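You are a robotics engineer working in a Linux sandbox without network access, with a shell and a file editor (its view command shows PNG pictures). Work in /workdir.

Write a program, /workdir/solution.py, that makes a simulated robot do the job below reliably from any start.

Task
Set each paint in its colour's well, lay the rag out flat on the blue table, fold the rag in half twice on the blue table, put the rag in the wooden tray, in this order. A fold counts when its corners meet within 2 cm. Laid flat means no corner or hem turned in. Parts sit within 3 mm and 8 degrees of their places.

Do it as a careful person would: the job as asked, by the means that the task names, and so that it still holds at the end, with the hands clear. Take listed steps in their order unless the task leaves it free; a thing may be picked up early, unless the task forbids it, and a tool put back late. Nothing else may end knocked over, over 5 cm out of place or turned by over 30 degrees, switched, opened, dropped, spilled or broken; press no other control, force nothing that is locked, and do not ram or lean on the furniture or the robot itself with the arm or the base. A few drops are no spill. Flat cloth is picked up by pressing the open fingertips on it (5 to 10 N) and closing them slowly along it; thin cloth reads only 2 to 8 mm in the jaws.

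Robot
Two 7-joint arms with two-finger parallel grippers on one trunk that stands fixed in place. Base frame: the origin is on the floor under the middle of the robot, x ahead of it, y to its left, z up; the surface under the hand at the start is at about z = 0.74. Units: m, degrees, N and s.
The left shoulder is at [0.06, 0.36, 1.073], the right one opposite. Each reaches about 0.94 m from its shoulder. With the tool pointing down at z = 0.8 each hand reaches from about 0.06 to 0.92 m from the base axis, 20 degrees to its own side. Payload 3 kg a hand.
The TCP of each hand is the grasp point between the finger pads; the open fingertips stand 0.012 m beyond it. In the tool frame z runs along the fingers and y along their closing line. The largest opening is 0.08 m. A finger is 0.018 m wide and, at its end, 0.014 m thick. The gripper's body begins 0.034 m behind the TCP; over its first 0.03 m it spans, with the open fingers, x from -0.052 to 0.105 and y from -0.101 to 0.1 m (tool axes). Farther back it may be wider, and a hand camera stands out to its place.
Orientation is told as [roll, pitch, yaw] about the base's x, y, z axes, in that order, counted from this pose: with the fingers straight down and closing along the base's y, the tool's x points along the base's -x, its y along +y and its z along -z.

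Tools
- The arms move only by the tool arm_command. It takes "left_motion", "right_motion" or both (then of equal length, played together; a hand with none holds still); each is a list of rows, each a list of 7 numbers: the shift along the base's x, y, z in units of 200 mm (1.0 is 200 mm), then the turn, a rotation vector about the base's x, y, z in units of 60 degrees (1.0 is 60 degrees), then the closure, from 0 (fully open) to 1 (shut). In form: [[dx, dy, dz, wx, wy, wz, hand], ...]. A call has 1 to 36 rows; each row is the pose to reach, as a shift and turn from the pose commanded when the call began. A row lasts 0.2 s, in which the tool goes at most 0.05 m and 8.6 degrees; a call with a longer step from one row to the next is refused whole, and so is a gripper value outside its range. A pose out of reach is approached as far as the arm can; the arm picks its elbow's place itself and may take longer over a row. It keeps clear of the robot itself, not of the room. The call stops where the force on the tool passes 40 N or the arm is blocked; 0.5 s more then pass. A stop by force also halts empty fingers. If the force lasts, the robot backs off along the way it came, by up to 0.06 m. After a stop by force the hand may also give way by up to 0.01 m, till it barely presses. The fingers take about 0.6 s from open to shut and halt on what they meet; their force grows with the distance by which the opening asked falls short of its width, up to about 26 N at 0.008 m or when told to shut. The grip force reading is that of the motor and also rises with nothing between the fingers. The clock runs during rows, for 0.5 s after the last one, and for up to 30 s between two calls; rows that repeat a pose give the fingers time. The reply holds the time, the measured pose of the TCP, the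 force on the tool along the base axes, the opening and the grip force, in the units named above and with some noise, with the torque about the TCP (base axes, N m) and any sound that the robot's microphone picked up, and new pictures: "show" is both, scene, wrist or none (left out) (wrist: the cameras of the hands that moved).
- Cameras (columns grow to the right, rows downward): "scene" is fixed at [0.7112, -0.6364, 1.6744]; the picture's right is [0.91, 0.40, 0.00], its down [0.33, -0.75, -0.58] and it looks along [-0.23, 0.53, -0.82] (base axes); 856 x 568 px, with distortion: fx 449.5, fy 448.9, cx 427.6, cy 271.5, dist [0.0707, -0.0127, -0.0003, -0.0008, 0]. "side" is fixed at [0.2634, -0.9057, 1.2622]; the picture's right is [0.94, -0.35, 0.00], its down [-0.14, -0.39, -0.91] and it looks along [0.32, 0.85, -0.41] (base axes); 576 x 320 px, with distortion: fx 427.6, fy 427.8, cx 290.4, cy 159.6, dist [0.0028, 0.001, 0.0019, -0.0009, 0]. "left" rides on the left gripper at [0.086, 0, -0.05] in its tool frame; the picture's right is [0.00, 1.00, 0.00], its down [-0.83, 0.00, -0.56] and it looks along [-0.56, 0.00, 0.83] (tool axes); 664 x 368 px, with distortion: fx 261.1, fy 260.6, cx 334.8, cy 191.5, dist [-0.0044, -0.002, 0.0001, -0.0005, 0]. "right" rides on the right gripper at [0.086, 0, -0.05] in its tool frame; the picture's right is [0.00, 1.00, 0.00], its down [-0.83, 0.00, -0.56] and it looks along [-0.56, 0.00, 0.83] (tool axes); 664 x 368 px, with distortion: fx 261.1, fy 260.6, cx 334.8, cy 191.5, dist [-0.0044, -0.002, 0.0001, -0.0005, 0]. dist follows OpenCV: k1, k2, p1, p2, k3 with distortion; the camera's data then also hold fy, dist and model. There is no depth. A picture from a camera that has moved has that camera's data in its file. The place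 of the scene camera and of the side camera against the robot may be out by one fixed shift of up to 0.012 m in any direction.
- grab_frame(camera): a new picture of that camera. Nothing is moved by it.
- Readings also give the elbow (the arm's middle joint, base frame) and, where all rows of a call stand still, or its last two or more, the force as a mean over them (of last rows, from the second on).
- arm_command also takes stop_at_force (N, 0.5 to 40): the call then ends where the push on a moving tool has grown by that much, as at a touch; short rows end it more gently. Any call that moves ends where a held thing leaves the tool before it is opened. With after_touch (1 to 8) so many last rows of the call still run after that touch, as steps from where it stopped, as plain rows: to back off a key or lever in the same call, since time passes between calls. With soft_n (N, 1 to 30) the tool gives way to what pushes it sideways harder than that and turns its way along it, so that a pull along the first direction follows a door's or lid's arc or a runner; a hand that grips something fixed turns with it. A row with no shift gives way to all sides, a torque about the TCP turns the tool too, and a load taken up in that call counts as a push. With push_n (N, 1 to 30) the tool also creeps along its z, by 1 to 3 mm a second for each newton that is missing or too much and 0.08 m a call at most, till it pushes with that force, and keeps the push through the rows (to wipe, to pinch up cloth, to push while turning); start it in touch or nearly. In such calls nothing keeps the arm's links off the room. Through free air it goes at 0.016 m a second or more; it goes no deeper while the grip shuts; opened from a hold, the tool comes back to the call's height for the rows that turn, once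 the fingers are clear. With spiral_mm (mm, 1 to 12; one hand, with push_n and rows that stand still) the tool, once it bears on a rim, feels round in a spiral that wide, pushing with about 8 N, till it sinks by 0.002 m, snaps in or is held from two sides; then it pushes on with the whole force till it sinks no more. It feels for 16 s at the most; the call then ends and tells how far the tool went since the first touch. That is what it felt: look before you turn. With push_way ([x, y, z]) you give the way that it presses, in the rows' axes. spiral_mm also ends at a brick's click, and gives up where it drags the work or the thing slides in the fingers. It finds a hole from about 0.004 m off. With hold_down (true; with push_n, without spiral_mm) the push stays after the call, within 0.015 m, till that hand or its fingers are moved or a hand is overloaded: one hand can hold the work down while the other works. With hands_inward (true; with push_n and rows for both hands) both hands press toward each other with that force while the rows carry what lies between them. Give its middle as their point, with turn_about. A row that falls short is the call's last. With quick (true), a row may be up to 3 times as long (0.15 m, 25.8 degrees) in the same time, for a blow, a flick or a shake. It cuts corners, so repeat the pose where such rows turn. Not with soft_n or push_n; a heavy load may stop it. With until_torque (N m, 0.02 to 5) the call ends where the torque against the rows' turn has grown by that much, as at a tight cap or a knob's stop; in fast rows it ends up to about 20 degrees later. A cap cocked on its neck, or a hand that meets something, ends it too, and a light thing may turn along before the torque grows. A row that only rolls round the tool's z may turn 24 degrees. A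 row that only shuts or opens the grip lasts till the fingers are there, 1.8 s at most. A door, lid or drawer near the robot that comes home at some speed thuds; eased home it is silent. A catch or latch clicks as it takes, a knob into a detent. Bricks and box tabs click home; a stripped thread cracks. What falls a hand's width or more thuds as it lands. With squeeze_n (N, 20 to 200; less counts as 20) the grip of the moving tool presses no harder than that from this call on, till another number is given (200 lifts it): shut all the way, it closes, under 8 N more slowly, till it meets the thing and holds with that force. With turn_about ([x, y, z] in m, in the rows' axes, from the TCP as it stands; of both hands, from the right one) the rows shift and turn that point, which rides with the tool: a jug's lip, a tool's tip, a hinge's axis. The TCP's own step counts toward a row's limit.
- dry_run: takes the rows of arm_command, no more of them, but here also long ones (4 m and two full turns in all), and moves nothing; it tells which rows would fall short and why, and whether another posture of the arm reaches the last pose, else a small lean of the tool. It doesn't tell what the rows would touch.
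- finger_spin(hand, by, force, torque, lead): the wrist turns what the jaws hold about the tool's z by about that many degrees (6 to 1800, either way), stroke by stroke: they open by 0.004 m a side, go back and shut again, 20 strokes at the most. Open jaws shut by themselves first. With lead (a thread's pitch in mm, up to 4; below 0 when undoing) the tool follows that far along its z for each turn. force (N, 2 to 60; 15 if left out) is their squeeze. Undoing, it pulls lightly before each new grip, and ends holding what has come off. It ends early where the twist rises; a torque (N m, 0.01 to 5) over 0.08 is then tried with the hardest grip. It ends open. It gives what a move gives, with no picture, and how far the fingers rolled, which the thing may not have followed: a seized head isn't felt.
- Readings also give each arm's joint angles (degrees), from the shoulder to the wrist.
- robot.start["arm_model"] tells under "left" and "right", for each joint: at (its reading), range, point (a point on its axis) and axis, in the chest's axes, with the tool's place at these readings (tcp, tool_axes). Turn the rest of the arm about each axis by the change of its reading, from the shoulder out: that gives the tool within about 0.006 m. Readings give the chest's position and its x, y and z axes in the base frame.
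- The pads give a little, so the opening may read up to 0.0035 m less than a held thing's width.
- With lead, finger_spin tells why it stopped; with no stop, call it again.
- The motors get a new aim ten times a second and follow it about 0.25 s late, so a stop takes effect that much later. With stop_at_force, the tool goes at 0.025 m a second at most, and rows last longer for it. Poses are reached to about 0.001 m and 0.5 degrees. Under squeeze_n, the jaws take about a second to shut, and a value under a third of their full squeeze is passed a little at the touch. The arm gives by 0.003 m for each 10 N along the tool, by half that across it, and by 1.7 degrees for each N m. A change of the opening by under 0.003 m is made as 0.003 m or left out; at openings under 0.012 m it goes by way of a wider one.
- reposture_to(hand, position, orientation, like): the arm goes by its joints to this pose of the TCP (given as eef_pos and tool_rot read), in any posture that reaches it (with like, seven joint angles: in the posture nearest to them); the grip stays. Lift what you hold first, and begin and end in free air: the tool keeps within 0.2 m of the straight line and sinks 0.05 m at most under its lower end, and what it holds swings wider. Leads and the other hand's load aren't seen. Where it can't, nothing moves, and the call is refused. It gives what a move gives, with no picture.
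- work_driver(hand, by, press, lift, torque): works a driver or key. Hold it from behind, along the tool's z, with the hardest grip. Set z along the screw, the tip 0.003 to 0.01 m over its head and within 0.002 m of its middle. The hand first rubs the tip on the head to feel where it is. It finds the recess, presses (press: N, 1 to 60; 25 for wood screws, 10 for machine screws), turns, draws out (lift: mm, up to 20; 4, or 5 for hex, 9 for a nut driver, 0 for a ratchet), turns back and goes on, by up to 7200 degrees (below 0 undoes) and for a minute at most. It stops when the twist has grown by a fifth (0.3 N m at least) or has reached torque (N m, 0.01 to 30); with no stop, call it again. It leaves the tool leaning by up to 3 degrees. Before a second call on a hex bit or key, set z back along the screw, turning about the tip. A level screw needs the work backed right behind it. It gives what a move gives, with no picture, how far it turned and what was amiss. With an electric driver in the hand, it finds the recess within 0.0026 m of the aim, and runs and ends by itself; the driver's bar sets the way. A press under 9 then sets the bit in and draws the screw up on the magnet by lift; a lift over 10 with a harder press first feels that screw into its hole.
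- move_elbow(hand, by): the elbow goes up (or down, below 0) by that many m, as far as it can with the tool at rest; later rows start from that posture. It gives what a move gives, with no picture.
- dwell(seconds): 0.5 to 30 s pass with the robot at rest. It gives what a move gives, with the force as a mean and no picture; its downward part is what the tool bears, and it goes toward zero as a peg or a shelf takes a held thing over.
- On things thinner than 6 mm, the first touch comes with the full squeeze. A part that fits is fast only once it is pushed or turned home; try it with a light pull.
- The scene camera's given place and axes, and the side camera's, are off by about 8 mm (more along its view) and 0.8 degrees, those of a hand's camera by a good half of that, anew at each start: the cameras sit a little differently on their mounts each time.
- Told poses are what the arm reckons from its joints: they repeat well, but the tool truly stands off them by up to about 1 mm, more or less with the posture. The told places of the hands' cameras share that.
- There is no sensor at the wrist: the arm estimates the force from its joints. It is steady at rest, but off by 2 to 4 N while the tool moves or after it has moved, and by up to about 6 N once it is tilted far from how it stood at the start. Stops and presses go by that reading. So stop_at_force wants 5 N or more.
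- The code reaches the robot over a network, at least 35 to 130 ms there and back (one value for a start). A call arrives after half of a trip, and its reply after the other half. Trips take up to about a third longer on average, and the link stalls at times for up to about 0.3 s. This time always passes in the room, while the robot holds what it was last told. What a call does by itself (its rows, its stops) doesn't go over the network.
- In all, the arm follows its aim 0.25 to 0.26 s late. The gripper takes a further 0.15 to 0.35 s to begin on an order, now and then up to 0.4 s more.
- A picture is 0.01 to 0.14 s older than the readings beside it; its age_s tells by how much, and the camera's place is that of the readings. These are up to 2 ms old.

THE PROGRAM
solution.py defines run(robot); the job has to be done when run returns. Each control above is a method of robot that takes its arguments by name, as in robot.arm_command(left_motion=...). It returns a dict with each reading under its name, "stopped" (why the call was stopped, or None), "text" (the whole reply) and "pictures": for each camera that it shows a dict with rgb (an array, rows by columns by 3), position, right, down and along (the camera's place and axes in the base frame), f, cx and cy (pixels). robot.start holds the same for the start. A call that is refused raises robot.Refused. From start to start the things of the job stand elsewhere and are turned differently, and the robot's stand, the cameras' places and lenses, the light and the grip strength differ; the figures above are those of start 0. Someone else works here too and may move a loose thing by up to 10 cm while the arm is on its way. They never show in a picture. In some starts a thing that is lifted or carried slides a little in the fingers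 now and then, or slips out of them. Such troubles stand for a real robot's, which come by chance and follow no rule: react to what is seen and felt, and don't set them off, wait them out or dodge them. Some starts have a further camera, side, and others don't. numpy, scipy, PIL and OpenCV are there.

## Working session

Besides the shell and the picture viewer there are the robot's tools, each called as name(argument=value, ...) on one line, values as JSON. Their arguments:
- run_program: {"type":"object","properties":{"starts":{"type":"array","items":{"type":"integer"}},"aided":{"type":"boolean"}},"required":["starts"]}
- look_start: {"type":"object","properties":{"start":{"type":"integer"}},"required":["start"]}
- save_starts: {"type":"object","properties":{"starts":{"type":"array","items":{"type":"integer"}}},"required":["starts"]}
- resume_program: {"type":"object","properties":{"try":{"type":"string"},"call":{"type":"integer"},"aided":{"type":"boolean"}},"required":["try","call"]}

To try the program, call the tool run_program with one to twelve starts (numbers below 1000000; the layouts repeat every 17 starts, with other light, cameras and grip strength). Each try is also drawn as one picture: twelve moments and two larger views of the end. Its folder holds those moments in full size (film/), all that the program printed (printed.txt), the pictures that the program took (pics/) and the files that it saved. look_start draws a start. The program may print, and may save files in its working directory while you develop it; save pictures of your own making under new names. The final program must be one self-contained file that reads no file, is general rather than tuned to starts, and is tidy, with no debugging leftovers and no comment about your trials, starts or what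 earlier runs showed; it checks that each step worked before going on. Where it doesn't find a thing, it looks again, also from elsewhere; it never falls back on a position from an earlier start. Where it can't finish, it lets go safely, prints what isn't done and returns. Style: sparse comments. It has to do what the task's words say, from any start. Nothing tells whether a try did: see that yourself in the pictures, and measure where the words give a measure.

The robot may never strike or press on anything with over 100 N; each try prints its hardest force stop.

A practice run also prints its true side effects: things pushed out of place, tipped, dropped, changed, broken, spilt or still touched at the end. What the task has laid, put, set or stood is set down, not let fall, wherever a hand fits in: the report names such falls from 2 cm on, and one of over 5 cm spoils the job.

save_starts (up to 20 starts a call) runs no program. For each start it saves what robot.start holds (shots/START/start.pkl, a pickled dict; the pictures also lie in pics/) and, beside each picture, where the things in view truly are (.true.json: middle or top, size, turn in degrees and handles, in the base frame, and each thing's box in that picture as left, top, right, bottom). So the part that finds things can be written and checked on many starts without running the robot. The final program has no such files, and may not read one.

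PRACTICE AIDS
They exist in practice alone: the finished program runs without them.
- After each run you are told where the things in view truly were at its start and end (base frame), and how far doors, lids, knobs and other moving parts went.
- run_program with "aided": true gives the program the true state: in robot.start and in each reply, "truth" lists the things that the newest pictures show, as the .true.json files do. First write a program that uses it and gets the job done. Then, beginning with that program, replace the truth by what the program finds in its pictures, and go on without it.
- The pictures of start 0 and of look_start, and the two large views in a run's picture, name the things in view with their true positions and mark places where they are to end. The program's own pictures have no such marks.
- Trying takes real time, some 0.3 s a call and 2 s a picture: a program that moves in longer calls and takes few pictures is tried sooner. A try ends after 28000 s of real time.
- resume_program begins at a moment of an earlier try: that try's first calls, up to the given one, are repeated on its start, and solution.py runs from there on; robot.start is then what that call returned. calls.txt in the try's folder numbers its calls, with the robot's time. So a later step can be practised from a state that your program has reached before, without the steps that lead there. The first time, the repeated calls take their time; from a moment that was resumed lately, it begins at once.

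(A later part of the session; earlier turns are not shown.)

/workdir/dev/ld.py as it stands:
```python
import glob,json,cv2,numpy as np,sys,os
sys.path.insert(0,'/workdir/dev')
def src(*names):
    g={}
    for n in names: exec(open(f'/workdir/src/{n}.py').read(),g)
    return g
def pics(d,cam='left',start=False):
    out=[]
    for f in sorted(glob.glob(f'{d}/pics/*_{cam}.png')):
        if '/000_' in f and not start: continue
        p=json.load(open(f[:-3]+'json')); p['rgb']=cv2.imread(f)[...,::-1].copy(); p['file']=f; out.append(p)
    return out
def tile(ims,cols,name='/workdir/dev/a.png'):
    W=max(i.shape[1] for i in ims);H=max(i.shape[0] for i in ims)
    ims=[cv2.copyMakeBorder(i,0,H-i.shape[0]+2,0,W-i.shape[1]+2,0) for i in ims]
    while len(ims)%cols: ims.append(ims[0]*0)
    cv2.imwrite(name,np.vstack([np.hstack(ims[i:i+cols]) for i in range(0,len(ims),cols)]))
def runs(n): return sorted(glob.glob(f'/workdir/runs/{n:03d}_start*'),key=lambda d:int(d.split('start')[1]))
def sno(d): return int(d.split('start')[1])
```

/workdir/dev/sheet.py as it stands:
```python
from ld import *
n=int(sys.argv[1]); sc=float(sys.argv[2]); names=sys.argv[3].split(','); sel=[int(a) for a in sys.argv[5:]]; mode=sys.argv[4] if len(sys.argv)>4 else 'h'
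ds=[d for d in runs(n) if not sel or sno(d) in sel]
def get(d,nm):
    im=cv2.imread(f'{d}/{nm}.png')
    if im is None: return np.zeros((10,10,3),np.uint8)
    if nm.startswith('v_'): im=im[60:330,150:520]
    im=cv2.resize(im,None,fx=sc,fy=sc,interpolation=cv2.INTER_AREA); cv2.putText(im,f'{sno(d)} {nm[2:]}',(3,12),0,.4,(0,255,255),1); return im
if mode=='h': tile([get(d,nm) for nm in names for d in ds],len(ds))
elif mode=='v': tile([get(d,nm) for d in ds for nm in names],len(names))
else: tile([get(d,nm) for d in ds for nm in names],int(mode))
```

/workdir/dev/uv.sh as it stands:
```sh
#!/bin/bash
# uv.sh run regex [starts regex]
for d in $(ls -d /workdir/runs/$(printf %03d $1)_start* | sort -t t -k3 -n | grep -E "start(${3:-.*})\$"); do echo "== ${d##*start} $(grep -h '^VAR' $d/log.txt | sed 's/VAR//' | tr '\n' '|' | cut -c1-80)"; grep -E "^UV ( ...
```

run_program(starts=[6,23,40,57,74,91,108,125,142,159,176,193], aided=true)

```text
start 6: the program crashed; ended at 170 s after 125 calls; force stops 0; side effects: cloth tray was pushed out of place; picture: runs/044_start6/film.png
truly, at the start (base frame, m): enamel palette middle [0.499, 0.372, 0.745], turned 59.0 degrees; paint pan middle [0.314, 0.455, 0.751], turned -86.0 degrees; paint pan middle [0.321, 0.362, 0.751], turned -81.0 degrees; paint pan middle [0.307, 0.547, 0.751], turned -91.0 degrees; paint pan middle [0.31, 0.501, 0.751], turned -81.0 degrees; paint pan middle [0.317, 0.408, 0.751], turned -91.0 degrees; rag middle [0.467, 0.144, 0.75], its own corners [[0.326, 0.244, 0.741], [0.329, 0.07, 0.744], [0.614, 0.023, 0.741], [0.604, 0.235, 0.741]], 59% lying open; blue table top [0.595, 0.14, 0.74], turned 90.0 degrees; cloth tray top [0.512, -0.154, 0.745], turned -74.0 degrees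; wooden tray middle [0.512, -0.154, 0.755], turned -74.0 degrees; grey paint tray middle [0.314, 0.455, 0.745], turned -86.0 degrees
truly, at the end (base frame, m): enamel palette middle [0.499, 0.372, 0.745], turned 59.0 degrees; paint pan middle [0.314, 0.455, 0.751], turned -86.0 degrees; paint pan middle [0.321, 0.362, 0.751], turned -81.0 degrees; paint pan middle [0.307, 0.547, 0.751], turned -91.0 degrees; paint pan middle [0.31, 0.501, 0.751], turned -81.0 degrees; paint pan middle [0.317, 0.408, 0.751], turned -91.0 degrees; rag middle [0.599, 0.071, 0.747], its own corners [[0.484, 0.044, 0.741], [0.621, 0.119, 0.745], [0.509, 0.001, 0.741], [0.584, -0.064, 0.75]], 34% lying open; blue table top [0.595, 0.14, 0.74], turned 90.0 degrees; cloth tray top [0.5, -0.418, 0.745], turned -90.0 degrees; wooden tray middle [0.5, -0.418, 0.755], turned -90.0 degrees
Traceback (most recent call last):
  File "solution.py", line 795, in run
    p = x.tow(p, yaw, 0.08, 0, 0, lead)
TypeError: X.tow() missing 1 required positional argument: 'tail'

start 23: the program crashed; ended at 160 s after 125 calls; force stops 0; side effects: cloth tray was pushed out of place; picture: runs/044_start23/film.png
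truly, at the start (base frame, m): enamel palette middle [0.499, 0.372, 0.745], turned 59.0 degrees; paint pan middle [0.314, 0.455, 0.751], turned -86.0 degrees; paint pan middle [0.32, 0.362, 0.751], turned -81.0 degrees; paint pan middle [0.307, 0.548, 0.751], turned -91.0 degrees; paint pan middle [0.31, 0.501, 0.751], turned -81.0 degrees; paint pan middle [0.317, 0.409, 0.751], turned -91.0 degrees; rag middle [0.467, 0.144, 0.75], its own corners [[0.325, 0.244, 0.741], [0.329, 0.07, 0.744], [0.614, 0.023, 0.741], [0.604, 0.236, 0.741]], 59% lying open; blue table top [0.595, 0.14, 0.74], turned 90.0 degrees; cloth tray top [0.512, -0.154, 0.745], turned -74.0 degrees; wooden tray middle [0.512, -0.154, 0.755], turned -74.0 degrees; grey paint tray middle [0.314, 0.455, 0.745], turned -86.0 degrees
truly, at the end (base frame, m): enamel palette middle [0.499, 0.372, 0.745], turned 59.0 degrees; paint pan middle [0.314, 0.455, 0.751], turned -86.0 degrees; paint pan middle [0.32, 0.362, 0.751], turned -81.0 degrees; paint pan middle [0.307, 0.548, 0.751], turned -91.0 degrees; paint pan middle [0.31, 0.501, 0.751], turned -81.0 degrees; paint pan middle [0.317, 0.409, 0.751], turned -91.0 degrees; rag middle [0.596, 0.001, 0.746], its own corners [[0.504, -0.054, 0.741], [0.528, -0.062, 0.751], [0.527, -0.068, 0.754], [0.537, -0.083, 0.749]], 29% lying open; blue table top [0.595, 0.14, 0.74], turned 90.0 degrees; cloth tray top [0.501, -0.419, 0.745], turned -90.0 degrees; wooden tray middle [0.501, -0.419, 0.755], turned -90.0 degrees
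Traceback (most recent call last):
  File "solution.py", line 795, in run
    p = x.tow(p, yaw, 0.08, 0, 0, lead)
TypeError: X.tow() missing 1 required positional argument: 'tail'

start 40: the program crashed; ended at 164 s after 125 calls; force stops 0; side effects: cloth tray was pushed out of place; picture: runs/044_start40/film.png
truly, at the start (base frame, m): enamel palette middle [0.499, 0.372, 0.745], turned 59.0 degrees; paint pan middle [0.314, 0.455, 0.751], turned -86.0 degrees; paint pan middle [0.32, 0.362, 0.751], turned -81.0 degrees; paint pan middle [0.307, 0.548, 0.751], turned -91.0 degrees; paint pan middle [0.31, 0.501, 0.751], turned -81.0 degrees; paint pan middle [0.317, 0.409, 0.751], turned -91.0 degrees; rag middle [0.467, 0.144, 0.75], its own corners [[0.325, 0.244, 0.741], [0.329, 0.07, 0.744], [0.614, 0.023, 0.741], [0.604, 0.236, 0.741]], 59% lying open; blue table top [0.595, 0.14, 0.74], turned 90.0 degrees; cloth tray top [0.512, -0.154, 0.745], turned -74.0 degrees; wooden tray middle [0.512, -0.154, 0.755], turned -74.0 degrees; grey paint tray middle [0.314, 0.455, 0.745], turned -86.0 degrees
truly, at the end (base frame, m): enamel palette middle [0.499, 0.372, 0.745], turned 59.0 degrees; paint pan middle [0.314, 0.455, 0.751], turned -86.0 degrees; paint pan middle [0.32, 0.362, 0.751], turned -81.0 degrees; paint pan middle [0.307, 0.548, 0.751], turned -91.0 degrees; paint pan middle [0.31, 0.501, 0.751], turned -81.0 degrees; paint pan middle [0.317, 0.409, 0.751], turned -91.0 degrees; rag middle [0.589, -0.014, 0.746], its own corners [[0.505, -0.091, 0.741], [0.524, -0.091, 0.743], [0.522, -0.093, 0.743], [0.533, -0.095, 0.742]], 27% lying open; blue table top [0.595, 0.14, 0.74], turned 90.0 degrees; cloth tray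 top [0.501, -0.419, 0.745], turned -90.0 degrees; wooden tray middle [0.501, -0.419, 0.755], turned -90.0 degrees
Traceback (most recent call last):
  File "solution.py", line 795, in run
    p = x.tow(p, yaw, 0.08, 0, 0, lead)
TypeError: X.tow() missing 1 required positional argument: 'tail'

start 57: the program crashed; ended at 170 s after 125 calls; force stops 0; side effects: cloth tray was pushed out of place; picture: runs/044_start57/film.png
truly, at the start (base frame, m): enamel palette middle [0.499, 0.372, 0.745], turned 59.0 degrees; paint pan middle [0.314, 0.455, 0.751], turned -86.0 degrees; paint pan middle [0.321, 0.362, 0.751], turned -81.0 degrees; paint pan middle [0.307, 0.547, 0.751], turned -91.0 degrees; paint pan middle [0.31, 0.501, 0.751], turned -81.0 degrees; paint pan middle [0.317, 0.408, 0.751], turned -91.0 degrees; rag middle [0.467, 0.144, 0.75], its own corners [[0.326, 0.244, 0.741], [0.329, 0.07, 0.744], [0.614, 0.023, 0.741], [0.604, 0.235, 0.741]], 59% lying open; blue table top [0.595, 0.14, 0.74], turned 90.0 degrees; cloth tray top [0.512, -0.154, 0.745], turned -74.0 degrees; wooden tray middle [0.512, -0.154, 0.755], turned -74.0 degrees; grey paint tray middle [0.314, 0.455, 0.745], turned -86.0 degrees
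truly, at the end (base frame, m): enamel palette middle [0.499, 0.372, 0.745], turned 59.0 degrees; paint pan middle [0.314, 0.455, 0.751], turned -86.0 degrees; paint pan middle [0.321, 0.362, 0.751], turned -81.0 degrees; paint pan middle [0.307, 0.547, 0.751], turned -91.0 degrees; paint pan middle [0.31, 0.501, 0.751], turned -81.0 degrees; paint pan middle [0.317, 0.408, 0.751], turned -91.0 degrees; rag middle [0.593, 0.016, 0.746], its own corners [[0.512, -0.056, 0.741], [0.515, -0.051, 0.743], [0.514, -0.056, 0.745], [0.538, -0.061, 0.741]], 27% lying open; blue table top [0.595, 0.14, 0.74], turned 90.0 degrees; cloth tray top [0.499, -0.419, 0.745], turned -90.0 degrees; wooden tray middle [0.499, -0.419, 0.755], turned -90.0 degrees
Traceback (most recent call last):
  File "solution.py", line 795, in run
    p = x.tow(p, yaw, 0.08, 0, 0, lead)
TypeError: X.tow() missing 1 required positional argument: 'tail'

start 74: the program crashed; ended at 174 s after 125 calls; force stops 0; side effects: cloth tray was pushed out of place; picture: runs/044_start74/film.png
truly, at the start (base frame, m): enamel palette middle [0.499, 0.372, 0.745], turned 59.0 degrees; paint pan middle [0.314, 0.455, 0.751], turned -86.0 degrees; paint pan middle [0.321, 0.362, 0.751], turned -81.0 degrees; paint pan middle [0.307, 0.547, 0.751], turned -91.0 degrees; paint pan middle [0.31, 0.501, 0.751], turned -81.0 degrees; paint pan middle [0.317, 0.408, 0.751], turned -91.0 degrees; rag middle [0.467, 0.144, 0.75], its own corners [[0.326, 0.244, 0.741], [0.329, 0.07, 0.744], [0.614, 0.023, 0.741], [0.604, 0.235, 0.741]], 59% lying open; blue table top [0.595, 0.14, 0.74], turned 90.0 degrees; cloth tray top [0.512, -0.154, 0.745], turned -74.0 degrees; wooden tray middle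 [0.512, -0.154, 0.755], turned -74.0 degrees; grey paint tray middle [0.314, 0.455, 0.745], turned -86.0 degrees
truly, at the end (base frame, m): enamel palette middle [0.499, 0.372, 0.745], turned 59.0 degrees; paint pan middle [0.314, 0.455, 0.751], turned -86.0 degrees; paint pan middle [0.321, 0.362, 0.751], turned -81.0 degrees; paint pan middle [0.307, 0.547, 0.751], turned -91.0 degrees; paint pan middle [0.31, 0.501, 0.751], turned -81.0 degrees; paint pan middle [0.317, 0.408, 0.751], turned -91.0 degrees; rag middle [0.594, 0.065, 0.747], its own corners [[0.5, 0.013, 0.741], [0.589, 0.087, 0.743], [0.517, -0.01, 0.741], [0.564, -0.052, 0.752]], 31% lying open; blue table top [0.595, 0.14, 0.74], turned 90.0 degrees; cloth tray top [0.501, -0.419, 0.745], turned -90.0 degrees; wooden tray middle [0.501, -0.419, 0.755], turned -90.0 degrees
Traceback (most recent call last):
  File "solution.py", line 799, in run
    p = x.tow(p, yaw, 0.05, 6, 1, lead)
TypeError: X.tow() missing 1 required positional argument: 'tail'

start 91: the program crashed; ended at 175 s after 125 calls; force stops 0; side effects: cloth tray was pushed out of place; picture: runs/044_start91/film.png
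truly, at the start (base frame, m): enamel palette middle [0.499, 0.372, 0.745], turned 59.0 degrees; paint pan middle [0.314, 0.455, 0.751], turned -86.0 degrees; paint pan middle [0.32, 0.362, 0.751], turned -81.0 degrees; paint pan middle [0.307, 0.548, 0.751], turned -91.0 degrees; paint pan middle [0.31, 0.501, 0.751], turned -81.0 degrees; paint pan middle [0.317, 0.409, 0.751], turned -91.0 degrees; rag middle [0.467, 0.144, 0.75], its own corners [[0.325, 0.244, 0.741], [0.329, 0.07, 0.744], [0.614, 0.023, 0.741], [0.604, 0.236, 0.741]], 59% lying open; blue table top [0.595, 0.14, 0.74], turned 90.0 degrees; cloth tray top [0.512, -0.154, 0.745], turned -74.0 degrees; wooden tray middle [0.512, -0.154, 0.755], turned -74.0 degrees; grey paint tray middle [0.314, 0.455, 0.745], turned -86.0 degrees
truly, at the end (base frame, m): enamel palette middle [0.499, 0.372, 0.745], turned 59.0 degrees; paint pan middle [0.314, 0.455, 0.751], turned -86.0 degrees; paint pan middle [0.32, 0.362, 0.751], turned -81.0 degrees; paint pan middle [0.307, 0.548, 0.751], turned -91.0 degrees; paint pan middle [0.31, 0.501, 0.751], turned -81.0 degrees; paint pan middle [0.317, 0.409, 0.751], turned -91.0 degrees; rag middle [0.608, 0.055, 0.749], its own corners [[0.505, 0.049, 0.741], [0.662, 0.168, 0.743], [0.539, -0.014, 0.741], [0.551, -0.084, 0.749]], 36% lying open; blue table top [0.595, 0.14, 0.74], turned 90.0 degrees; cloth tray top [0.5, -0.418, 0.745], turned -90.0 degrees; wooden tray middle [0.5, -0.418, 0.755], turned -90.0 degrees
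Traceback (most recent call last):
  File "solution.py", line 799, in run
    p = x.tow(p, yaw, 0.05, 6, 1, lead)
TypeError: X.tow() missing 1 required positional argument: 'tail'

start 108: the program crashed; ended at 169 s after 125 calls; force stops 0; side effects: cloth tray was pushed out of place; picture: runs/044_start108/film.png
truly, at the start (base frame, m): enamel palette middle [0.499, 0.372, 0.745], turned 59.0 degrees; paint pan middle [0.314, 0.455, 0.751], turned -86.0 degrees; paint pan middle [0.32, 0.362, 0.751], turned -81.0 degrees; paint pan middle [0.307, 0.548, 0.751], turned -91.0 degrees; paint pan middle [0.31, 0.501, 0.751], turned -81.0 degrees; paint pan middle [0.317, 0.409, 0.751], turned -91.0 degrees; rag middle [0.467, 0.144, 0.75], its own corners [[0.325, 0.244, 0.741], [0.329, 0.07, 0.744], [0.614, 0.023, 0.741], [0.604, 0.236, 0.741]], 59% lying open; blue table top [0.595, 0.14, 0.74], turned 90.0 degrees; cloth tray top [0.512, -0.154, 0.745], turned -74.0 degrees; wooden tray middle [0.512, -0.154, 0.755], turned -74.0 degrees; grey paint tray middle [0.314, 0.455, 0.745], turned -86.0 degrees
truly, at the end (base frame, m): enamel palette middle [0.499, 0.372, 0.745], turned 59.0 degrees; paint pan middle [0.314, 0.455, 0.751], turned -86.0 degrees; paint pan middle [0.32, 0.362, 0.751], turned -81.0 degrees; paint pan middle [0.307, 0.548, 0.751], turned -91.0 degrees; paint pan middle [0.31, 0.501, 0.751], turned -81.0 degrees; paint pan middle [0.317, 0.409, 0.751], turned -91.0 degrees; rag middle [0.603, 0.042, 0.747], its own corners [[0.502, 0.009, 0.741], [0.61, 0.063, 0.743], [0.523, -0.03, 0.741], [0.571, -0.083, 0.741]], 32% lying open; blue table top [0.595, 0.14, 0.74], turned 90.0 degrees; cloth tray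 top [0.5, -0.419, 0.745], turned -90.0 degrees; wooden tray middle [0.5, -0.419, 0.755], turned -90.0 degrees
Traceback (most recent call last):
  File "solution.py", line 799, in run
    p = x.tow(p, yaw, 0.05, 6, 1, lead)
TypeError: X.tow() missing 1 required positional argument: 'tail'

start 125: the program crashed; ended at 171 s after 125 calls; force stops 0; side effects: cloth tray was pushed out of place; picture: runs/044_start125/film.png
truly, at the start (base frame, m): enamel palette middle [0.499, 0.372, 0.745], turned 59.0 degrees; paint pan middle [0.314, 0.455, 0.751], turned -86.0 degrees; paint pan middle [0.32, 0.362, 0.751], turned -81.0 degrees; paint pan middle [0.307, 0.548, 0.751], turned -91.0 degrees; paint pan middle [0.31, 0.501, 0.751], turned -81.0 degrees; paint pan middle [0.317, 0.409, 0.751], turned -91.0 degrees; rag middle [0.467, 0.144, 0.75], its own corners [[0.325, 0.244, 0.741], [0.329, 0.07, 0.744], [0.614, 0.023, 0.741], [0.604, 0.236, 0.741]], 59% lying open; blue table top [0.595, 0.14, 0.74], turned 90.0 degrees; cloth tray top [0.512, -0.154, 0.745], turned -74.0 degrees; wooden tray middle [0.512, -0.154, 0.755], turned -74.0 degrees; grey paint tray middle [0.314, 0.455, 0.745], turned -86.0 degrees
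truly, at the end (base frame, m): enamel palette middle [0.499, 0.372, 0.745], turned 59.0 degrees; paint pan middle [0.314, 0.455, 0.751], turned -86.0 degrees; paint pan middle [0.32, 0.362, 0.751], turned -81.0 degrees; paint pan middle [0.307, 0.548, 0.751], turned -91.0 degrees; paint pan middle [0.31, 0.501, 0.751], turned -81.0 degrees; paint pan middle [0.317, 0.409, 0.751], turned -91.0 degrees; rag middle [0.594, 0.001, 0.746], its own corners [[0.512, -0.065, 0.741], [0.521, -0.069, 0.744], [0.519, -0.071, 0.747], [0.537, -0.077, 0.748]], 27% lying open; blue table top [0.595, 0.14, 0.74], turned 90.0 degrees; cloth tray top [0.502, -0.418, 0.745], turned -90.0 degrees; wooden tray middle [0.502, -0.418, 0.755], turned -90.0 degrees
Traceback (most recent call last):
  File "solution.py", line 799, in run
    p = x.tow(p, yaw, 0.05, 6, 1, lead)
TypeError: X.tow() missing 1 required positional argument: 'tail'

start 142: the program crashed; ended at 188 s after 125 calls; force stops 0; side effects: cloth tray was pushed out of place; picture: runs/044_start142/film.png
truly, at the start (base frame, m): enamel palette middle [0.499, 0.372, 0.745], turned 59.0 degrees; paint pan middle [0.314, 0.455, 0.751], turned -86.0 degrees; paint pan middle [0.32, 0.362, 0.751], turned -81.0 degrees; paint pan middle [0.307, 0.548, 0.751], turned -91.0 degrees; paint pan middle [0.31, 0.501, 0.751], turned -81.0 degrees; paint pan middle [0.317, 0.409, 0.751], turned -91.0 degrees; rag middle [0.467, 0.144, 0.75], its own corners [[0.325, 0.244, 0.741], [0.329, 0.07, 0.744], [0.614, 0.023, 0.741], [0.604, 0.236, 0.741]], 59% lying open; blue table top [0.595, 0.14, 0.74], turned 90.0 degrees; cloth tray top [0.512, -0.154, 0.745], turned -74.0 degrees; wooden tray middle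 [0.512, -0.154, 0.755], turned -74.0 degrees; grey paint tray middle [0.314, 0.455, 0.745], turned -86.0 degrees
truly, at the end (base frame, m): enamel palette middle [0.499, 0.372, 0.745], turned 59.0 degrees; paint pan middle [0.314, 0.455, 0.751], turned -86.0 degrees; paint pan middle [0.32, 0.362, 0.751], turned -81.0 degrees; paint pan middle [0.307, 0.548, 0.751], turned -91.0 degrees; paint pan middle [0.31, 0.501, 0.751], turned -81.0 degrees; paint pan middle [0.317, 0.409, 0.751], turned -91.0 degrees; rag middle [0.605, 0.093, 0.749], its own corners [[0.494, 0.075, 0.741], [0.642, 0.084, 0.742], [0.603, 0.013, 0.754], [0.612, -0.056, 0.741]], 34% lying open; blue table top [0.595, 0.14, 0.74], turned 90.0 degrees; cloth tray top [0.5, -0.418, 0.745], turned -90.0 degrees; wooden tray middle [0.5, -0.418, 0.755], turned -90.0 degrees
Traceback (most recent call last):
  File "solution.py", line 799, in run
    p = x.tow(p, yaw, 0.05, 6, 1, lead)
TypeError: X.tow() missing 1 required positional argument: 'tail'

start 159: the program crashed; ended at 164 s after 125 calls; force stops 0; side effects: cloth tray was pushed out of place; picture: runs/044_start159/film.png
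truly, at the start (base frame, m): enamel palette middle [0.499, 0.372, 0.745], turned 59.0 degrees; paint pan middle [0.314, 0.455, 0.751], turned -86.0 degrees; paint pan middle [0.32, 0.362, 0.751], turned -81.0 degrees; paint pan middle [0.307, 0.548, 0.751], turned -91.0 degrees; paint pan middle [0.31, 0.501, 0.751], turned -81.0 degrees; paint pan middle [0.317, 0.409, 0.751], turned -91.0 degrees; rag middle [0.467, 0.144, 0.75], its own corners [[0.325, 0.244, 0.741], [0.329, 0.07, 0.744], [0.614, 0.023, 0.741], [0.604, 0.236, 0.741]], 59% lying open; blue table top [0.595, 0.14, 0.74], turned 90.0 degrees; cloth tray top [0.512, -0.154, 0.745], turned -74.0 degrees; wooden tray middle [0.512, -0.154, 0.755], turned -74.0 degrees; grey paint tray middle [0.314, 0.455, 0.745], turned -86.0 degrees
truly, at the end (base frame, m): enamel palette middle [0.499, 0.372, 0.745], turned 59.0 degrees; paint pan middle [0.314, 0.455, 0.751], turned -86.0 degrees; paint pan middle [0.32, 0.362, 0.751], turned -81.0 degrees; paint pan middle [0.307, 0.548, 0.751], turned -91.0 degrees; paint pan middle [0.31, 0.501, 0.751], turned -81.0 degrees; paint pan middle [0.317, 0.409, 0.751], turned -91.0 degrees; rag middle [0.606, 0.013, 0.746], its own corners [[0.52, -0.061, 0.741], [0.553, -0.023, 0.744], [0.54, -0.059, 0.754], [0.545, -0.065, 0.741]], 28% lying open; blue table top [0.595, 0.14, 0.74], turned 90.0 degrees; cloth tray top [0.5, -0.418, 0.745], turned -90.0 degrees; wooden tray middle [0.5, -0.418, 0.755], turned -90.0 degrees
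Traceback (most recent call last):
  File "solution.py", line 799, in run
    p = x.tow(p, yaw, 0.05, 6, 1, lead)
TypeError: X.tow() missing 1 required positional argument: 'tail'

start 176: the program crashed; ended at 164 s after 125 calls; force stops 0; side effects: cloth tray was pushed out of place; picture: runs/044_start176/film.png
truly, at the start (base frame, m): enamel palette middle [0.499, 0.372, 0.745], turned 59.0 degrees; paint pan middle [0.314, 0.455, 0.751], turned -86.0 degrees; paint pan middle [0.321, 0.362, 0.751], turned -81.0 degrees; paint pan middle [0.307, 0.547, 0.751], turned -91.0 degrees; paint pan middle [0.31, 0.501, 0.751], turned -81.0 degrees; paint pan middle [0.317, 0.408, 0.751], turned -91.0 degrees; rag middle [0.467, 0.144, 0.75], its own corners [[0.326, 0.244, 0.741], [0.329, 0.07, 0.744], [0.614, 0.023, 0.741], [0.604, 0.235, 0.741]], 59% lying open; blue table top [0.595, 0.14, 0.74], turned 90.0 degrees; cloth tray top [0.512, -0.154, 0.745], turned -74.0 degrees; wooden tray middle [0.512, -0.154, 0.755], turned -74.0 degrees; grey paint tray middle [0.314, 0.455, 0.745], turned -86.0 degrees
truly, at the end (base frame, m): enamel palette middle [0.499, 0.372, 0.745], turned 59.0 degrees; paint pan middle [0.314, 0.455, 0.751], turned -86.0 degrees; paint pan middle [0.321, 0.362, 0.751], turned -81.0 degrees; paint pan middle [0.307, 0.547, 0.751], turned -91.0 degrees; paint pan middle [0.31, 0.501, 0.751], turned -81.0 degrees; paint pan middle [0.317, 0.408, 0.751], turned -91.0 degrees; rag middle [0.596, 0.052, 0.749], its own corners [[0.494, 0.027, 0.744], [0.62, 0.13, 0.741], [0.509, -0.013, 0.741], [0.557, -0.08, 0.749]], 36% lying open; blue table top [0.595, 0.14, 0.74], turned 90.0 degrees; cloth tray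 top [0.5, -0.417, 0.745], turned -90.0 degrees; wooden tray middle [0.5, -0.417, 0.755], turned -90.0 degrees
Traceback (most recent call last):
  File "solution.py", line 799, in run
    p = x.tow(p, yaw, 0.05, 6, 1, lead)
TypeError: X.tow() missing 1 required positional argument: 'tail'

start 193: the program crashed; ended at 177 s after 125 calls; force stops 0; side effects: cloth tray was pushed out of place; picture: runs/044_start193/film.png
truly, at the start (base frame, m): enamel palette middle [0.499, 0.372, 0.745], turned 59.0 degrees; paint pan middle [0.314, 0.455, 0.751], turned -86.0 degrees; paint pan middle [0.32, 0.362, 0.751], turned -81.0 degrees; paint pan middle [0.307, 0.548, 0.751], turned -91.0 degrees; paint pan middle [0.31, 0.501, 0.751], turned -81.0 degrees; paint pan middle [0.317, 0.409, 0.751], turned -91.0 degrees; rag middle [0.467, 0.144, 0.75], its own corners [[0.325, 0.244, 0.741], [0.329, 0.07, 0.744], [0.614, 0.023, 0.741], [0.604, 0.236, 0.741]], 59% lying open; blue table top [0.595, 0.14, 0.74], turned 90.0 degrees; cloth tray top [0.512, -0.154, 0.745], turned -74.0 degrees; wooden tray middle [0.512, -0.154, 0.755], turned -74.0 degrees; grey paint tray middle [0.314, 0.455, 0.745], turned -86.0 degrees
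truly, at the end (base frame, m): enamel palette middle [0.499, 0.372, 0.745], turned 59.0 degrees; paint pan middle [0.314, 0.455, 0.751], turned -86.0 degrees; paint pan middle [0.32, 0.362, 0.751], turned -81.0 degrees; paint pan middle [0.307, 0.548, 0.751], turned -91.0 degrees; paint pan middle [0.31, 0.501, 0.751], turned -81.0 degrees; paint pan middle [0.317, 0.409, 0.751], turned -91.0 degrees; rag middle [0.597, 0.018, 0.747], its own corners [[0.519, -0.055, 0.741], [0.535, -0.057, 0.743], [0.523, -0.059, 0.754], [0.542, -0.061, 0.742]], 26% lying open; blue table top [0.595, 0.14, 0.74], turned 90.0 degrees; cloth tray top [0.5, -0.419, 0.745], turned -90.0 degrees; wooden tray middle [0.5, -0.419, 0.755], turned -90.0 degrees
Traceback (most recent call last):
  File "solution.py", line 799, in run
    p = x.tow(p, yaw, 0.05, 6, 1, lead)
TypeError: X.tow() missing 1 required positional argument: 'tail'
```

```bash
cd /workdir; dev/uv.sh 44 'F1|Eshut|F2hang|F2half|F2|T' | cut -c1-150; cd dev; python sheet.py 44 0.55 t_F2,t_T 6
```

```text
== 6  0.046 0.018 0 0 T 0|
F1 u [71 75 73 72] v [164 -156 -161 157] z [6 1 3 4] max 324 top 16 gap 256 256
Eshut u [288 -28 -1 281] v [-63 -71 -72 -65] z [6 1 3 4] max 315 top 23 gap 0.007 032
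F2hang u [-54 -80 -61 -70] v [52 69 -72 -50] z [1 208 314 25] max 336 top 332 gap 045 029
F2half u [-55 148 179 10] v [63 56 -72 -68] z [1 32 138 10] max 302 top 158 gap 045 029
F2 u [-50 87 -25 49] v [-18 57 -61 -126] z [1 5 1 10] max 186 top 31 gap 438 438
== 23  0.046 0.018 3 0 T 0|
F1 u [73 76 74 75] v [163 -156 -161 156] z [7 1 2 5] max 323 top 17 gap 255 265
 TEXT left row 2 (row 2: the arm would meet the other arm; short by 0.017 m and 0.0 degrees)
Eshut u [294 0 0 282] v [-76 -66 -72 -81] z [7 4 4 2] max 294 top 25 gap 024 0.005
F2hang u [-50 -62 -62 -65] v [-65 -65 -71 -84] z [7 314 313 32] max 307 top 330 gap 024 0.003
F2half u [-35 180 180 -2] v [-55 -66 -72 -82] z [1 140 140 11] max 256 top 156 gap 024 0.003
F2 u [-18 6 5 15] v [-57 -65 -71 -86] z [1 11 14 9] max 44 top 30 gap 444 445
== 40  0.046 0.018 3 1 T 0|
F1 u [73 74 75 76] v [162 -156 -161 157] z [5 1 2 3] max 323 top 16 gap 265 255
 TEXT left row 2 (row 2: the arm would meet the other arm; short by 0.019 m and 0.0 degrees)
Eshut u [300 17 16 295] v [-73 -68 -71 -76] z [5 1 4 3] max 284 top 28 gap 031 044
F2hang u [-45 -61 -62 -28] v [-84 -67 -71 -77] z [24 310 314 33] max 290 top 330 gap 029 042
F2half u [-29 178 178 -3] v [-89 -68 -71 -93] z [1 135 140 7] max 249 top 156 gap 029 042
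F2 u [-17 2 0 11] v [-70 -70 -72 -74] z [1 3 3 2] max 28 top 38 gap 437 442
== 57  0.052 0.018 3 1 T 0|
F1 u [72 76 74 71] v [164 -156 -161 156] z [5 1 3 5] max 324 top 16 gap 264 264
 TEXT left row 2 (row 2: the arm would meet the other arm; short by 0.011 m and 0.0 degrees)
Eshut u [305 19 18 297] v [-73 -69 -72 -72] z [5 3 5 5] max 286 top 24 gap 043 071
F2hang u [-56 -62 -63 -60] v [-59 -70 -73 -56] z [22 311 313 34] max 291 top 333 gap 034 043
F2half u [-27 180 179 -1] v [-55 -69 -72 -60] z [1 137 139 5] max 248 top 158 gap 034 043
F2 u [-14 -11 -12 12] v [-69 -64 -69 -74] z [1 3 5 1] max 26 top 30 gap 434 443
== 74  0.046 0.018 0 0 T 1|
F1 u [71 75 75 74] v [163 -156 -160 157] z [5 1 3 4] max 323 top 17 gap 255 255
Eshut u [284 -29 0 278] v [-57 -68 -71 -59] z [6 1 1 4] max 313 top 21 gap 053 024
F2hang u [-43 -82 -61 -51] v [12 53 -70 -40] z [1 240 311 24] max 321 top 329 gap 051 024
F2half u [-48 145 179 -6] v [28 30 -71 -51] z [1 61 138 12] max 283 top 155 gap 051 024
F2 u [-33 56 -16 31] v [-38 36 -61 -103] z [1 3 1 12] max 141 top 40 gap 0.044 444
== 91  0.046 0.018 3 0 T 1|
F1 u [68 74 74 72] v [164 -155 -162 157] z [5 1 3 3] max 326 top 17 gap 255 265
 TEXT left row 2 (row 2: the arm would meet the other arm; short by 0.011 m and 0.0 degrees)
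Eshut u [291 -6 0 284] v [-79 -61 -69 -84] z [6 1 6 3] max 298 top 24 gap 041 026
F2hang u [-48 -49 -63 -54] v [17 153 -68 -79] z [4 181 316 28] max 323 top 329 gap 024 024
F2half u [-26 146 179 -4] v [44 151 -69 -85] z [1 10 141 9] max 279 top 154 gap 024 024
F2 u [-27 130 7 19] v [1 120 -62 -132] z [1 3 1 9] max 275 top 38 gap 444 444
== 108  0.046 0.018 3 1 T 1|
F1 u [71 76 75 74] v [164 -155 -160 157] z [7 1 3 11] max 323 top 17 gap 265 265
 TEXT left row 2 (row 2: the arm would meet the other arm; short by 0.011 m and 0.0 degrees)
Eshut u [298 6 18 291] v [-70 -63 -66 -73] z [7 1 3 11] max 292 top 25 gap 085 032
F2hang u [-45 -75 -61 -65] v [27 57 -65 -76] z [1 224 313 38] max 325 top 334 gap 049 025
F2half u [-37 156 179 21] v [13 50 -66 -83] z [1 52 138 1] max 267 top 159 gap 049 025
F2 u [-35 73 -14 34] v [-24 30 -63 -116] z [1 3 1 1] max 151 top 34 gap 439 445
== 125  0.052 0.018 3 1 T 1|
F1 u [70 74 73 71] v [163 -156 -161 156] z [5 1 2 4] max 323 top 17 gap 254 265
 TEXT left row 2 (row 2: the arm would meet the other arm; short by 0.015 m and 0.0 degrees)
Eshut u [303 21 20 289] v [-71 -69 -71 -78] z [6 1 3 1] max 282 top 26 gap 035 043
F2hang u [-39 -61 -62 -48] v [-67 -71 -72 -76] z [26 312 314 41] max 288 top 338 gap 035 043
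F2half u [-25 179 178 0] v [-64 -70 -72 -75] z [1 137 140 10] max 246 top 163 gap 035 043
F2 u [-14 -5 -7 11] v [-66 -70 -72 -78] z [1 4 7 8] max 28 top 35 gap 437 445
== 142  0.046 0.018 0 0 T 2|
F1 u [69 74 74 66] v [166 -154 -158 152] z [1 1 3 15] max 324 top 17 gap 255 255
Eshut u [288 -30 -1 273] v [-69 -67 -71 -66] z [1 1 2 15] max 317 top 20 gap 065 037
F2hang u [-57 -129 -62 -40] v [78 -14 -70 -44] z [1 228 313 34] max 345 top 332 gap 034 031
F2half u [-41 147 179 8] v [96 -40 -70 -70] z [1 58 138 1] max 307 top 157 gap 034 031
F2 u [-60 88 49 58] v [-5 4 -67 -136] z [1 2 14 1] max 176 top 33 gap 442 439
== 159  0.046 0.018 3 0 T 2|
F1 u [73 75 76 74] v [162 -157 -161 156] z [7 1 3 11] max 322 top 16 gap 255 255
 TEXT left row 2 (row 2: the arm would meet the other arm; short by 0.016 m and 0.0 degrees)
Eshut u [288 2 2 282] v [-84 -69 -69 -85] z [7 2 4 11] max 286 top 24 gap 045 0.003
F2hang u [-40 -75 -61 -39] v [-56 -40 -69 -59] z [23 292 314 31] max 292 top 331 gap 022 0.003
F2half u [-21 164 179 4] v [-59 -42 -69 -63] z [1 119 140 1] max 243 top 157 gap 022 0.003
F2 u [-11 22 9 14] v [-72 -34 -70 -76] z [1 4 14 1] max 50 top 29 gap 442 0.044
== 176  0.046 0.018 3 1 T 2|
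F1 u [72 75 71 74] v [163 -157 -162 151] z [7 1 2 3] max 324 top 17 gap 265 255
 TEXT left row 2 (row 2: the arm would meet the other arm; short by 0.011 m and 0.0 degrees)
Eshut u [306 17 17 295] v [-73 -71 -69 -74] z [6 4 4 3] max 289 top 28 gap 025 025
F2hang u [-58 -109 -62 -68] v [20 73 -70 -80] z [5 166 316 34] max 323 top 331 gap 023 025
F2half u [-47 100 179 -2] v [27 112 -69 -81] z [2 6 140 10] max 281 top 156 gap 023 025
F2 u [-32 94 -17 31] v [-17 86 -57 -124] z [4 1 1 9] max 219 top 46 gap 442 444
== 193  0.052 0.018 3 1 T 2|
F1 u [71 73 73 74] v [163 -156 -162 156] z [4 1 3 2] max 324 top 17 gap 255 255
 TEXT left row 2 (row 2: the arm would meet the other arm; short by 0.011 m and 0.0 degrees)
Eshut u [300 20 19 285] v [-69 -67 -69 -78] z [5 1 5 1] max 281 top 22 gap 049 052
F2hang u [-53 -62 -63 -61] v [-57 -68 -69 -61] z [23 310 316 37] max 293 top 333 gap 0.004 048
F2half u [-24 179 178 -1] v [-56 -67 -68 -63] z [1 136 142 7] max 246 top 159 gap 0.004 048
F2 u [-9 7 -5 14] v [-65 -67 -69 -71] z [1 3 14 2] max 23 top 31 gap 441 439[ WARN:0@0.011] global loadsave.cpp:275 findDecoder imread_('/workdir/runs/044_start6/t_T.png'): can't open/read file: check file path/integrity
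[ WARN:0@0.015] global loadsave.cpp:275 findDecoder imread_('/workdir/runs/044_start23/t_T.png'): can't open/read file: check file path/integrity
[ WARN:0@0.019] global loadsave.cpp:275 findDecoder imread_('/workdir/runs/044_start40/t_T.png'): can't open/read file: check file path/integrity
[ WARN:0@0.022] global loadsave.cpp:275 findDecoder imread_('/workdir/runs/044_start57/t_T.png'): can't open/read file: check file path/integrity
[ WARN:0@0.025] global loadsave.cpp:275 findDecoder imread_('/workdir/runs/044_start74/t_T.png'): can't open/read file: check file path/integrity
[ WARN:0@0.029] global loadsave.cpp:275 findDecoder imread_('/workdir/runs/044_start91/t_T.png'): can't open/read file: check file path/integrity
[ WARN:0@0.032] global loadsave.cpp:275 findDecoder imread_('/workdir/runs/044_start108/t_T.png'): can't open/read file: check file path/integrity
[ WARN:0@0.036] global loadsave.cpp:275 findDecoder imread_('/workdir/runs/044_start125/t_T.png'): can't open/read file: check file path/integrity
[ WARN:0@0.039] global loadsave.cpp:275 findDecoder imread_('/workdir/runs/044_start142/t_T.png'): can't open/read file: check file path/integrity
[ WARN:0@0.042] global loadsave.cpp:275 findDecoder imread_('/workdir/runs/044_start159/t_T.png'): can't open/read file: check file path/integrity
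[ WARN:0@0.046] global loadsave.cpp:275 findDecoder imread_('/workdir/runs/044_start176/t_T.png'): can't open/read file: check file path/integrity
[ WARN:0@0.049] global loadsave.cpp:275 findDecoder imread_('/workdir/runs/044_start193/t_T.png'): can't open/read file: check file path/integrity
```

View /workdir/dev/a.png

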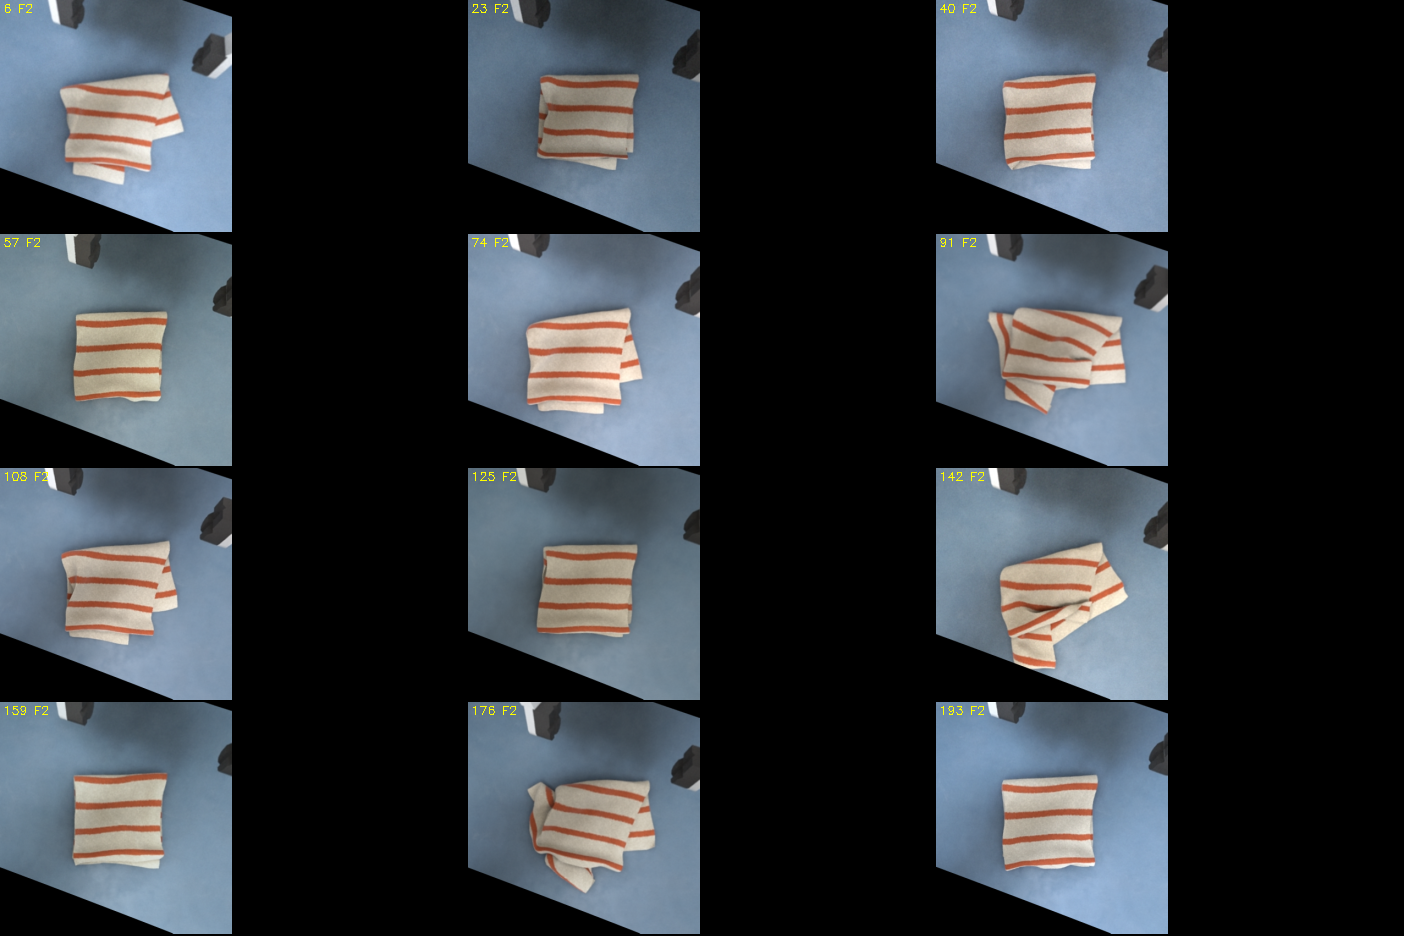

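```bash
cd /workdir; grep -n -B7 -A3 "meet the other" runs/044_start193/log.txt | cut -c1-220; dev/uv.sh 44 'Edown|Eshut|F2near|F2down|F2' '57|125|193|40' | cut -c1-150; cd dev; python sheet.py 44 0.6 v_E0_l,v_Eg_l,v_E1_l,v_E0_r,v_Eg_r,v_E1_r v 57 125 193 108 176
```

```text
217-    TEXT left hand out of reach, approached as far as the arm can: row 1
218-#93 t=137.6 (1s) move_elbow hand=right by=0.2
219-    r [0.5621, -0.1633, 0.8599] [-3.1, -12.1, 135.8] F=[0.7, 0.1, 0.4] gap=0.0525 gf=0.0 q=[19, 19, 0, 127, 20, 38, -132]
220-    TEXT right hand out of reach, approached as far as the arm can: row 1
221-#94 t=139.3 (2s) 4 
222-    l [0.4565, -0.0591, 0.8195] [3.1, -12.1, -45.6] F=[0.7, -0.5, -1.1] gap=0.0521 gf=0.0 q=[58, 27, -10, 129, 3, 12, 1]
223-    r [0.5413, -0.143, 0.8104] [-3.2, -12.0, 135.8] F=[0.2, 0.0, 1.8] gap=0.0525 gf=0.0 q=[-2, 26, 23, 130, 4, 28, -120]
224:    TEXT left hand out of reach, approached as far as the arm can: row 2 (row 2: the arm would meet the other arm; short by 0.011 m and 0.0 degrees)
225-#95 t=142.9 (6s) 2 stop_at_force=6
226-    l [0.4607, -0.0624, 0.7559] [3.0, -12.1, -45.5] F=[0.3, 0.8, -0.4] gap=0.0521 gf=0.0 q=[55, 37, -7, 125, 4, 6, 1]
227-    STOP stopped in row 2 (left hand): the force on the tool changed by as much as was asked; the commanded pose now lies on the row's line, as far along as the tool got
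== 40  0.046 0.018 3 1 T 0|
 TEXT left row 2 (row 2: the arm would meet the other arm; short by 0.019 m and 0.0 degrees)
Edown u [304 -14 -19 299] v [-69 -71 -71 -73] z [5 1 3 3] max 323 top 16 gap 458 465
Eshut u [300 17 16 295] v [-73 -68 -71 -76] z [5 1 4 3] max 284 top 28 gap 031 044
F2near u [-15 30 29 12] v [-70 -67 -70 -74] z [1 22 26 5] max 50 top 43 gap 029 042
F2down u [-16 20 19 11] v [-70 -68 -71 -74] z [1 7 11 2] max 36 top 41 gap 029 042
F2 u [-17 2 0 11] v [-70 -70 -72 -74] z [1 3 3 2] max 28 top 38 gap 437 442
== 57  0.052 0.018 3 1 T 0|
 TEXT left row 2 (row 2: the arm would meet the other arm; short by 0.011 m and 0.0 degrees)
Edown u [305 -14 -19 298] v [-72 -73 -71 -71] z [5 1 3 5] max 323 top 16 gap 518 527
Eshut u [305 19 18 297] v [-73 -69 -72 -72] z [5 3 5 5] max 286 top 24 gap 043 071
F2near u [-12 29 29 13] v [-70 -70 -72 -75] z [1 24 26 3] max 48 top 44 gap 034 043
F2down u [-13 22 21 12] v [-70 -69 -72 -74] z [1 13 15 0] max 37 top 34 gap 037 047
F2 u [-14 -11 -12 12] v [-69 -64 -69 -74] z [1 3 5 1] max 26 top 30 gap 434 443
== 125  0.052 0.018 3 1 T 1|
 TEXT left row 2 (row 2: the arm would meet the other arm; short by 0.015 m and 0.0 degrees)
Edown u [305 -14 -19 298] v [-71 -72 -71 -72] z [5 1 3 4] max 323 top 17 gap 515 526
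Eshut u [303 21 20 289] v [-71 -69 -71 -78] z [6 1 3 1] max 282 top 26 gap 035 043
F2near u [-15 30 29 10] v [-67 -69 -71 -77] z [1 24 26 10] max 50 top 49 gap 035 043
F2down u [-14 19 18 10] v [-66 -70 -72 -79] z [1 10 12 3] max 34 top 37 gap 035 043
F2 u [-14 -5 -7 11] v [-66 -70 -72 -78] z [1 4 7 8] max 28 top 35 gap 437 445
== 193  0.052 0.018 3 1 T 2|
 TEXT left row 2 (row 2: the arm would meet the other arm; short by 0.011 m and 0.0 degrees)
Edown u [305 -14 -19 299] v [-69 -70 -70 -72] z [4 1 3 2] max 323 top 17 gap 519 525
Eshut u [300 20 19 285] v [-69 -67 -69 -78] z [5 1 5 1] max 281 top 22 gap 049 052
F2near u [-12 30 29 12] v [-68 -68 -69 -75] z [1 23 29 5] max 49 top 46 gap 0.004 048
F2down u [-10 18 18 13] v [-67 -68 -69 -74] z [1 8 14 1] max 30 top 33 gap 042 049
F2 u [-9 7 -5 14] v [-65 -67 -69 -71] z [1 3 14 2] max 23 top 31 gap 441 439
```

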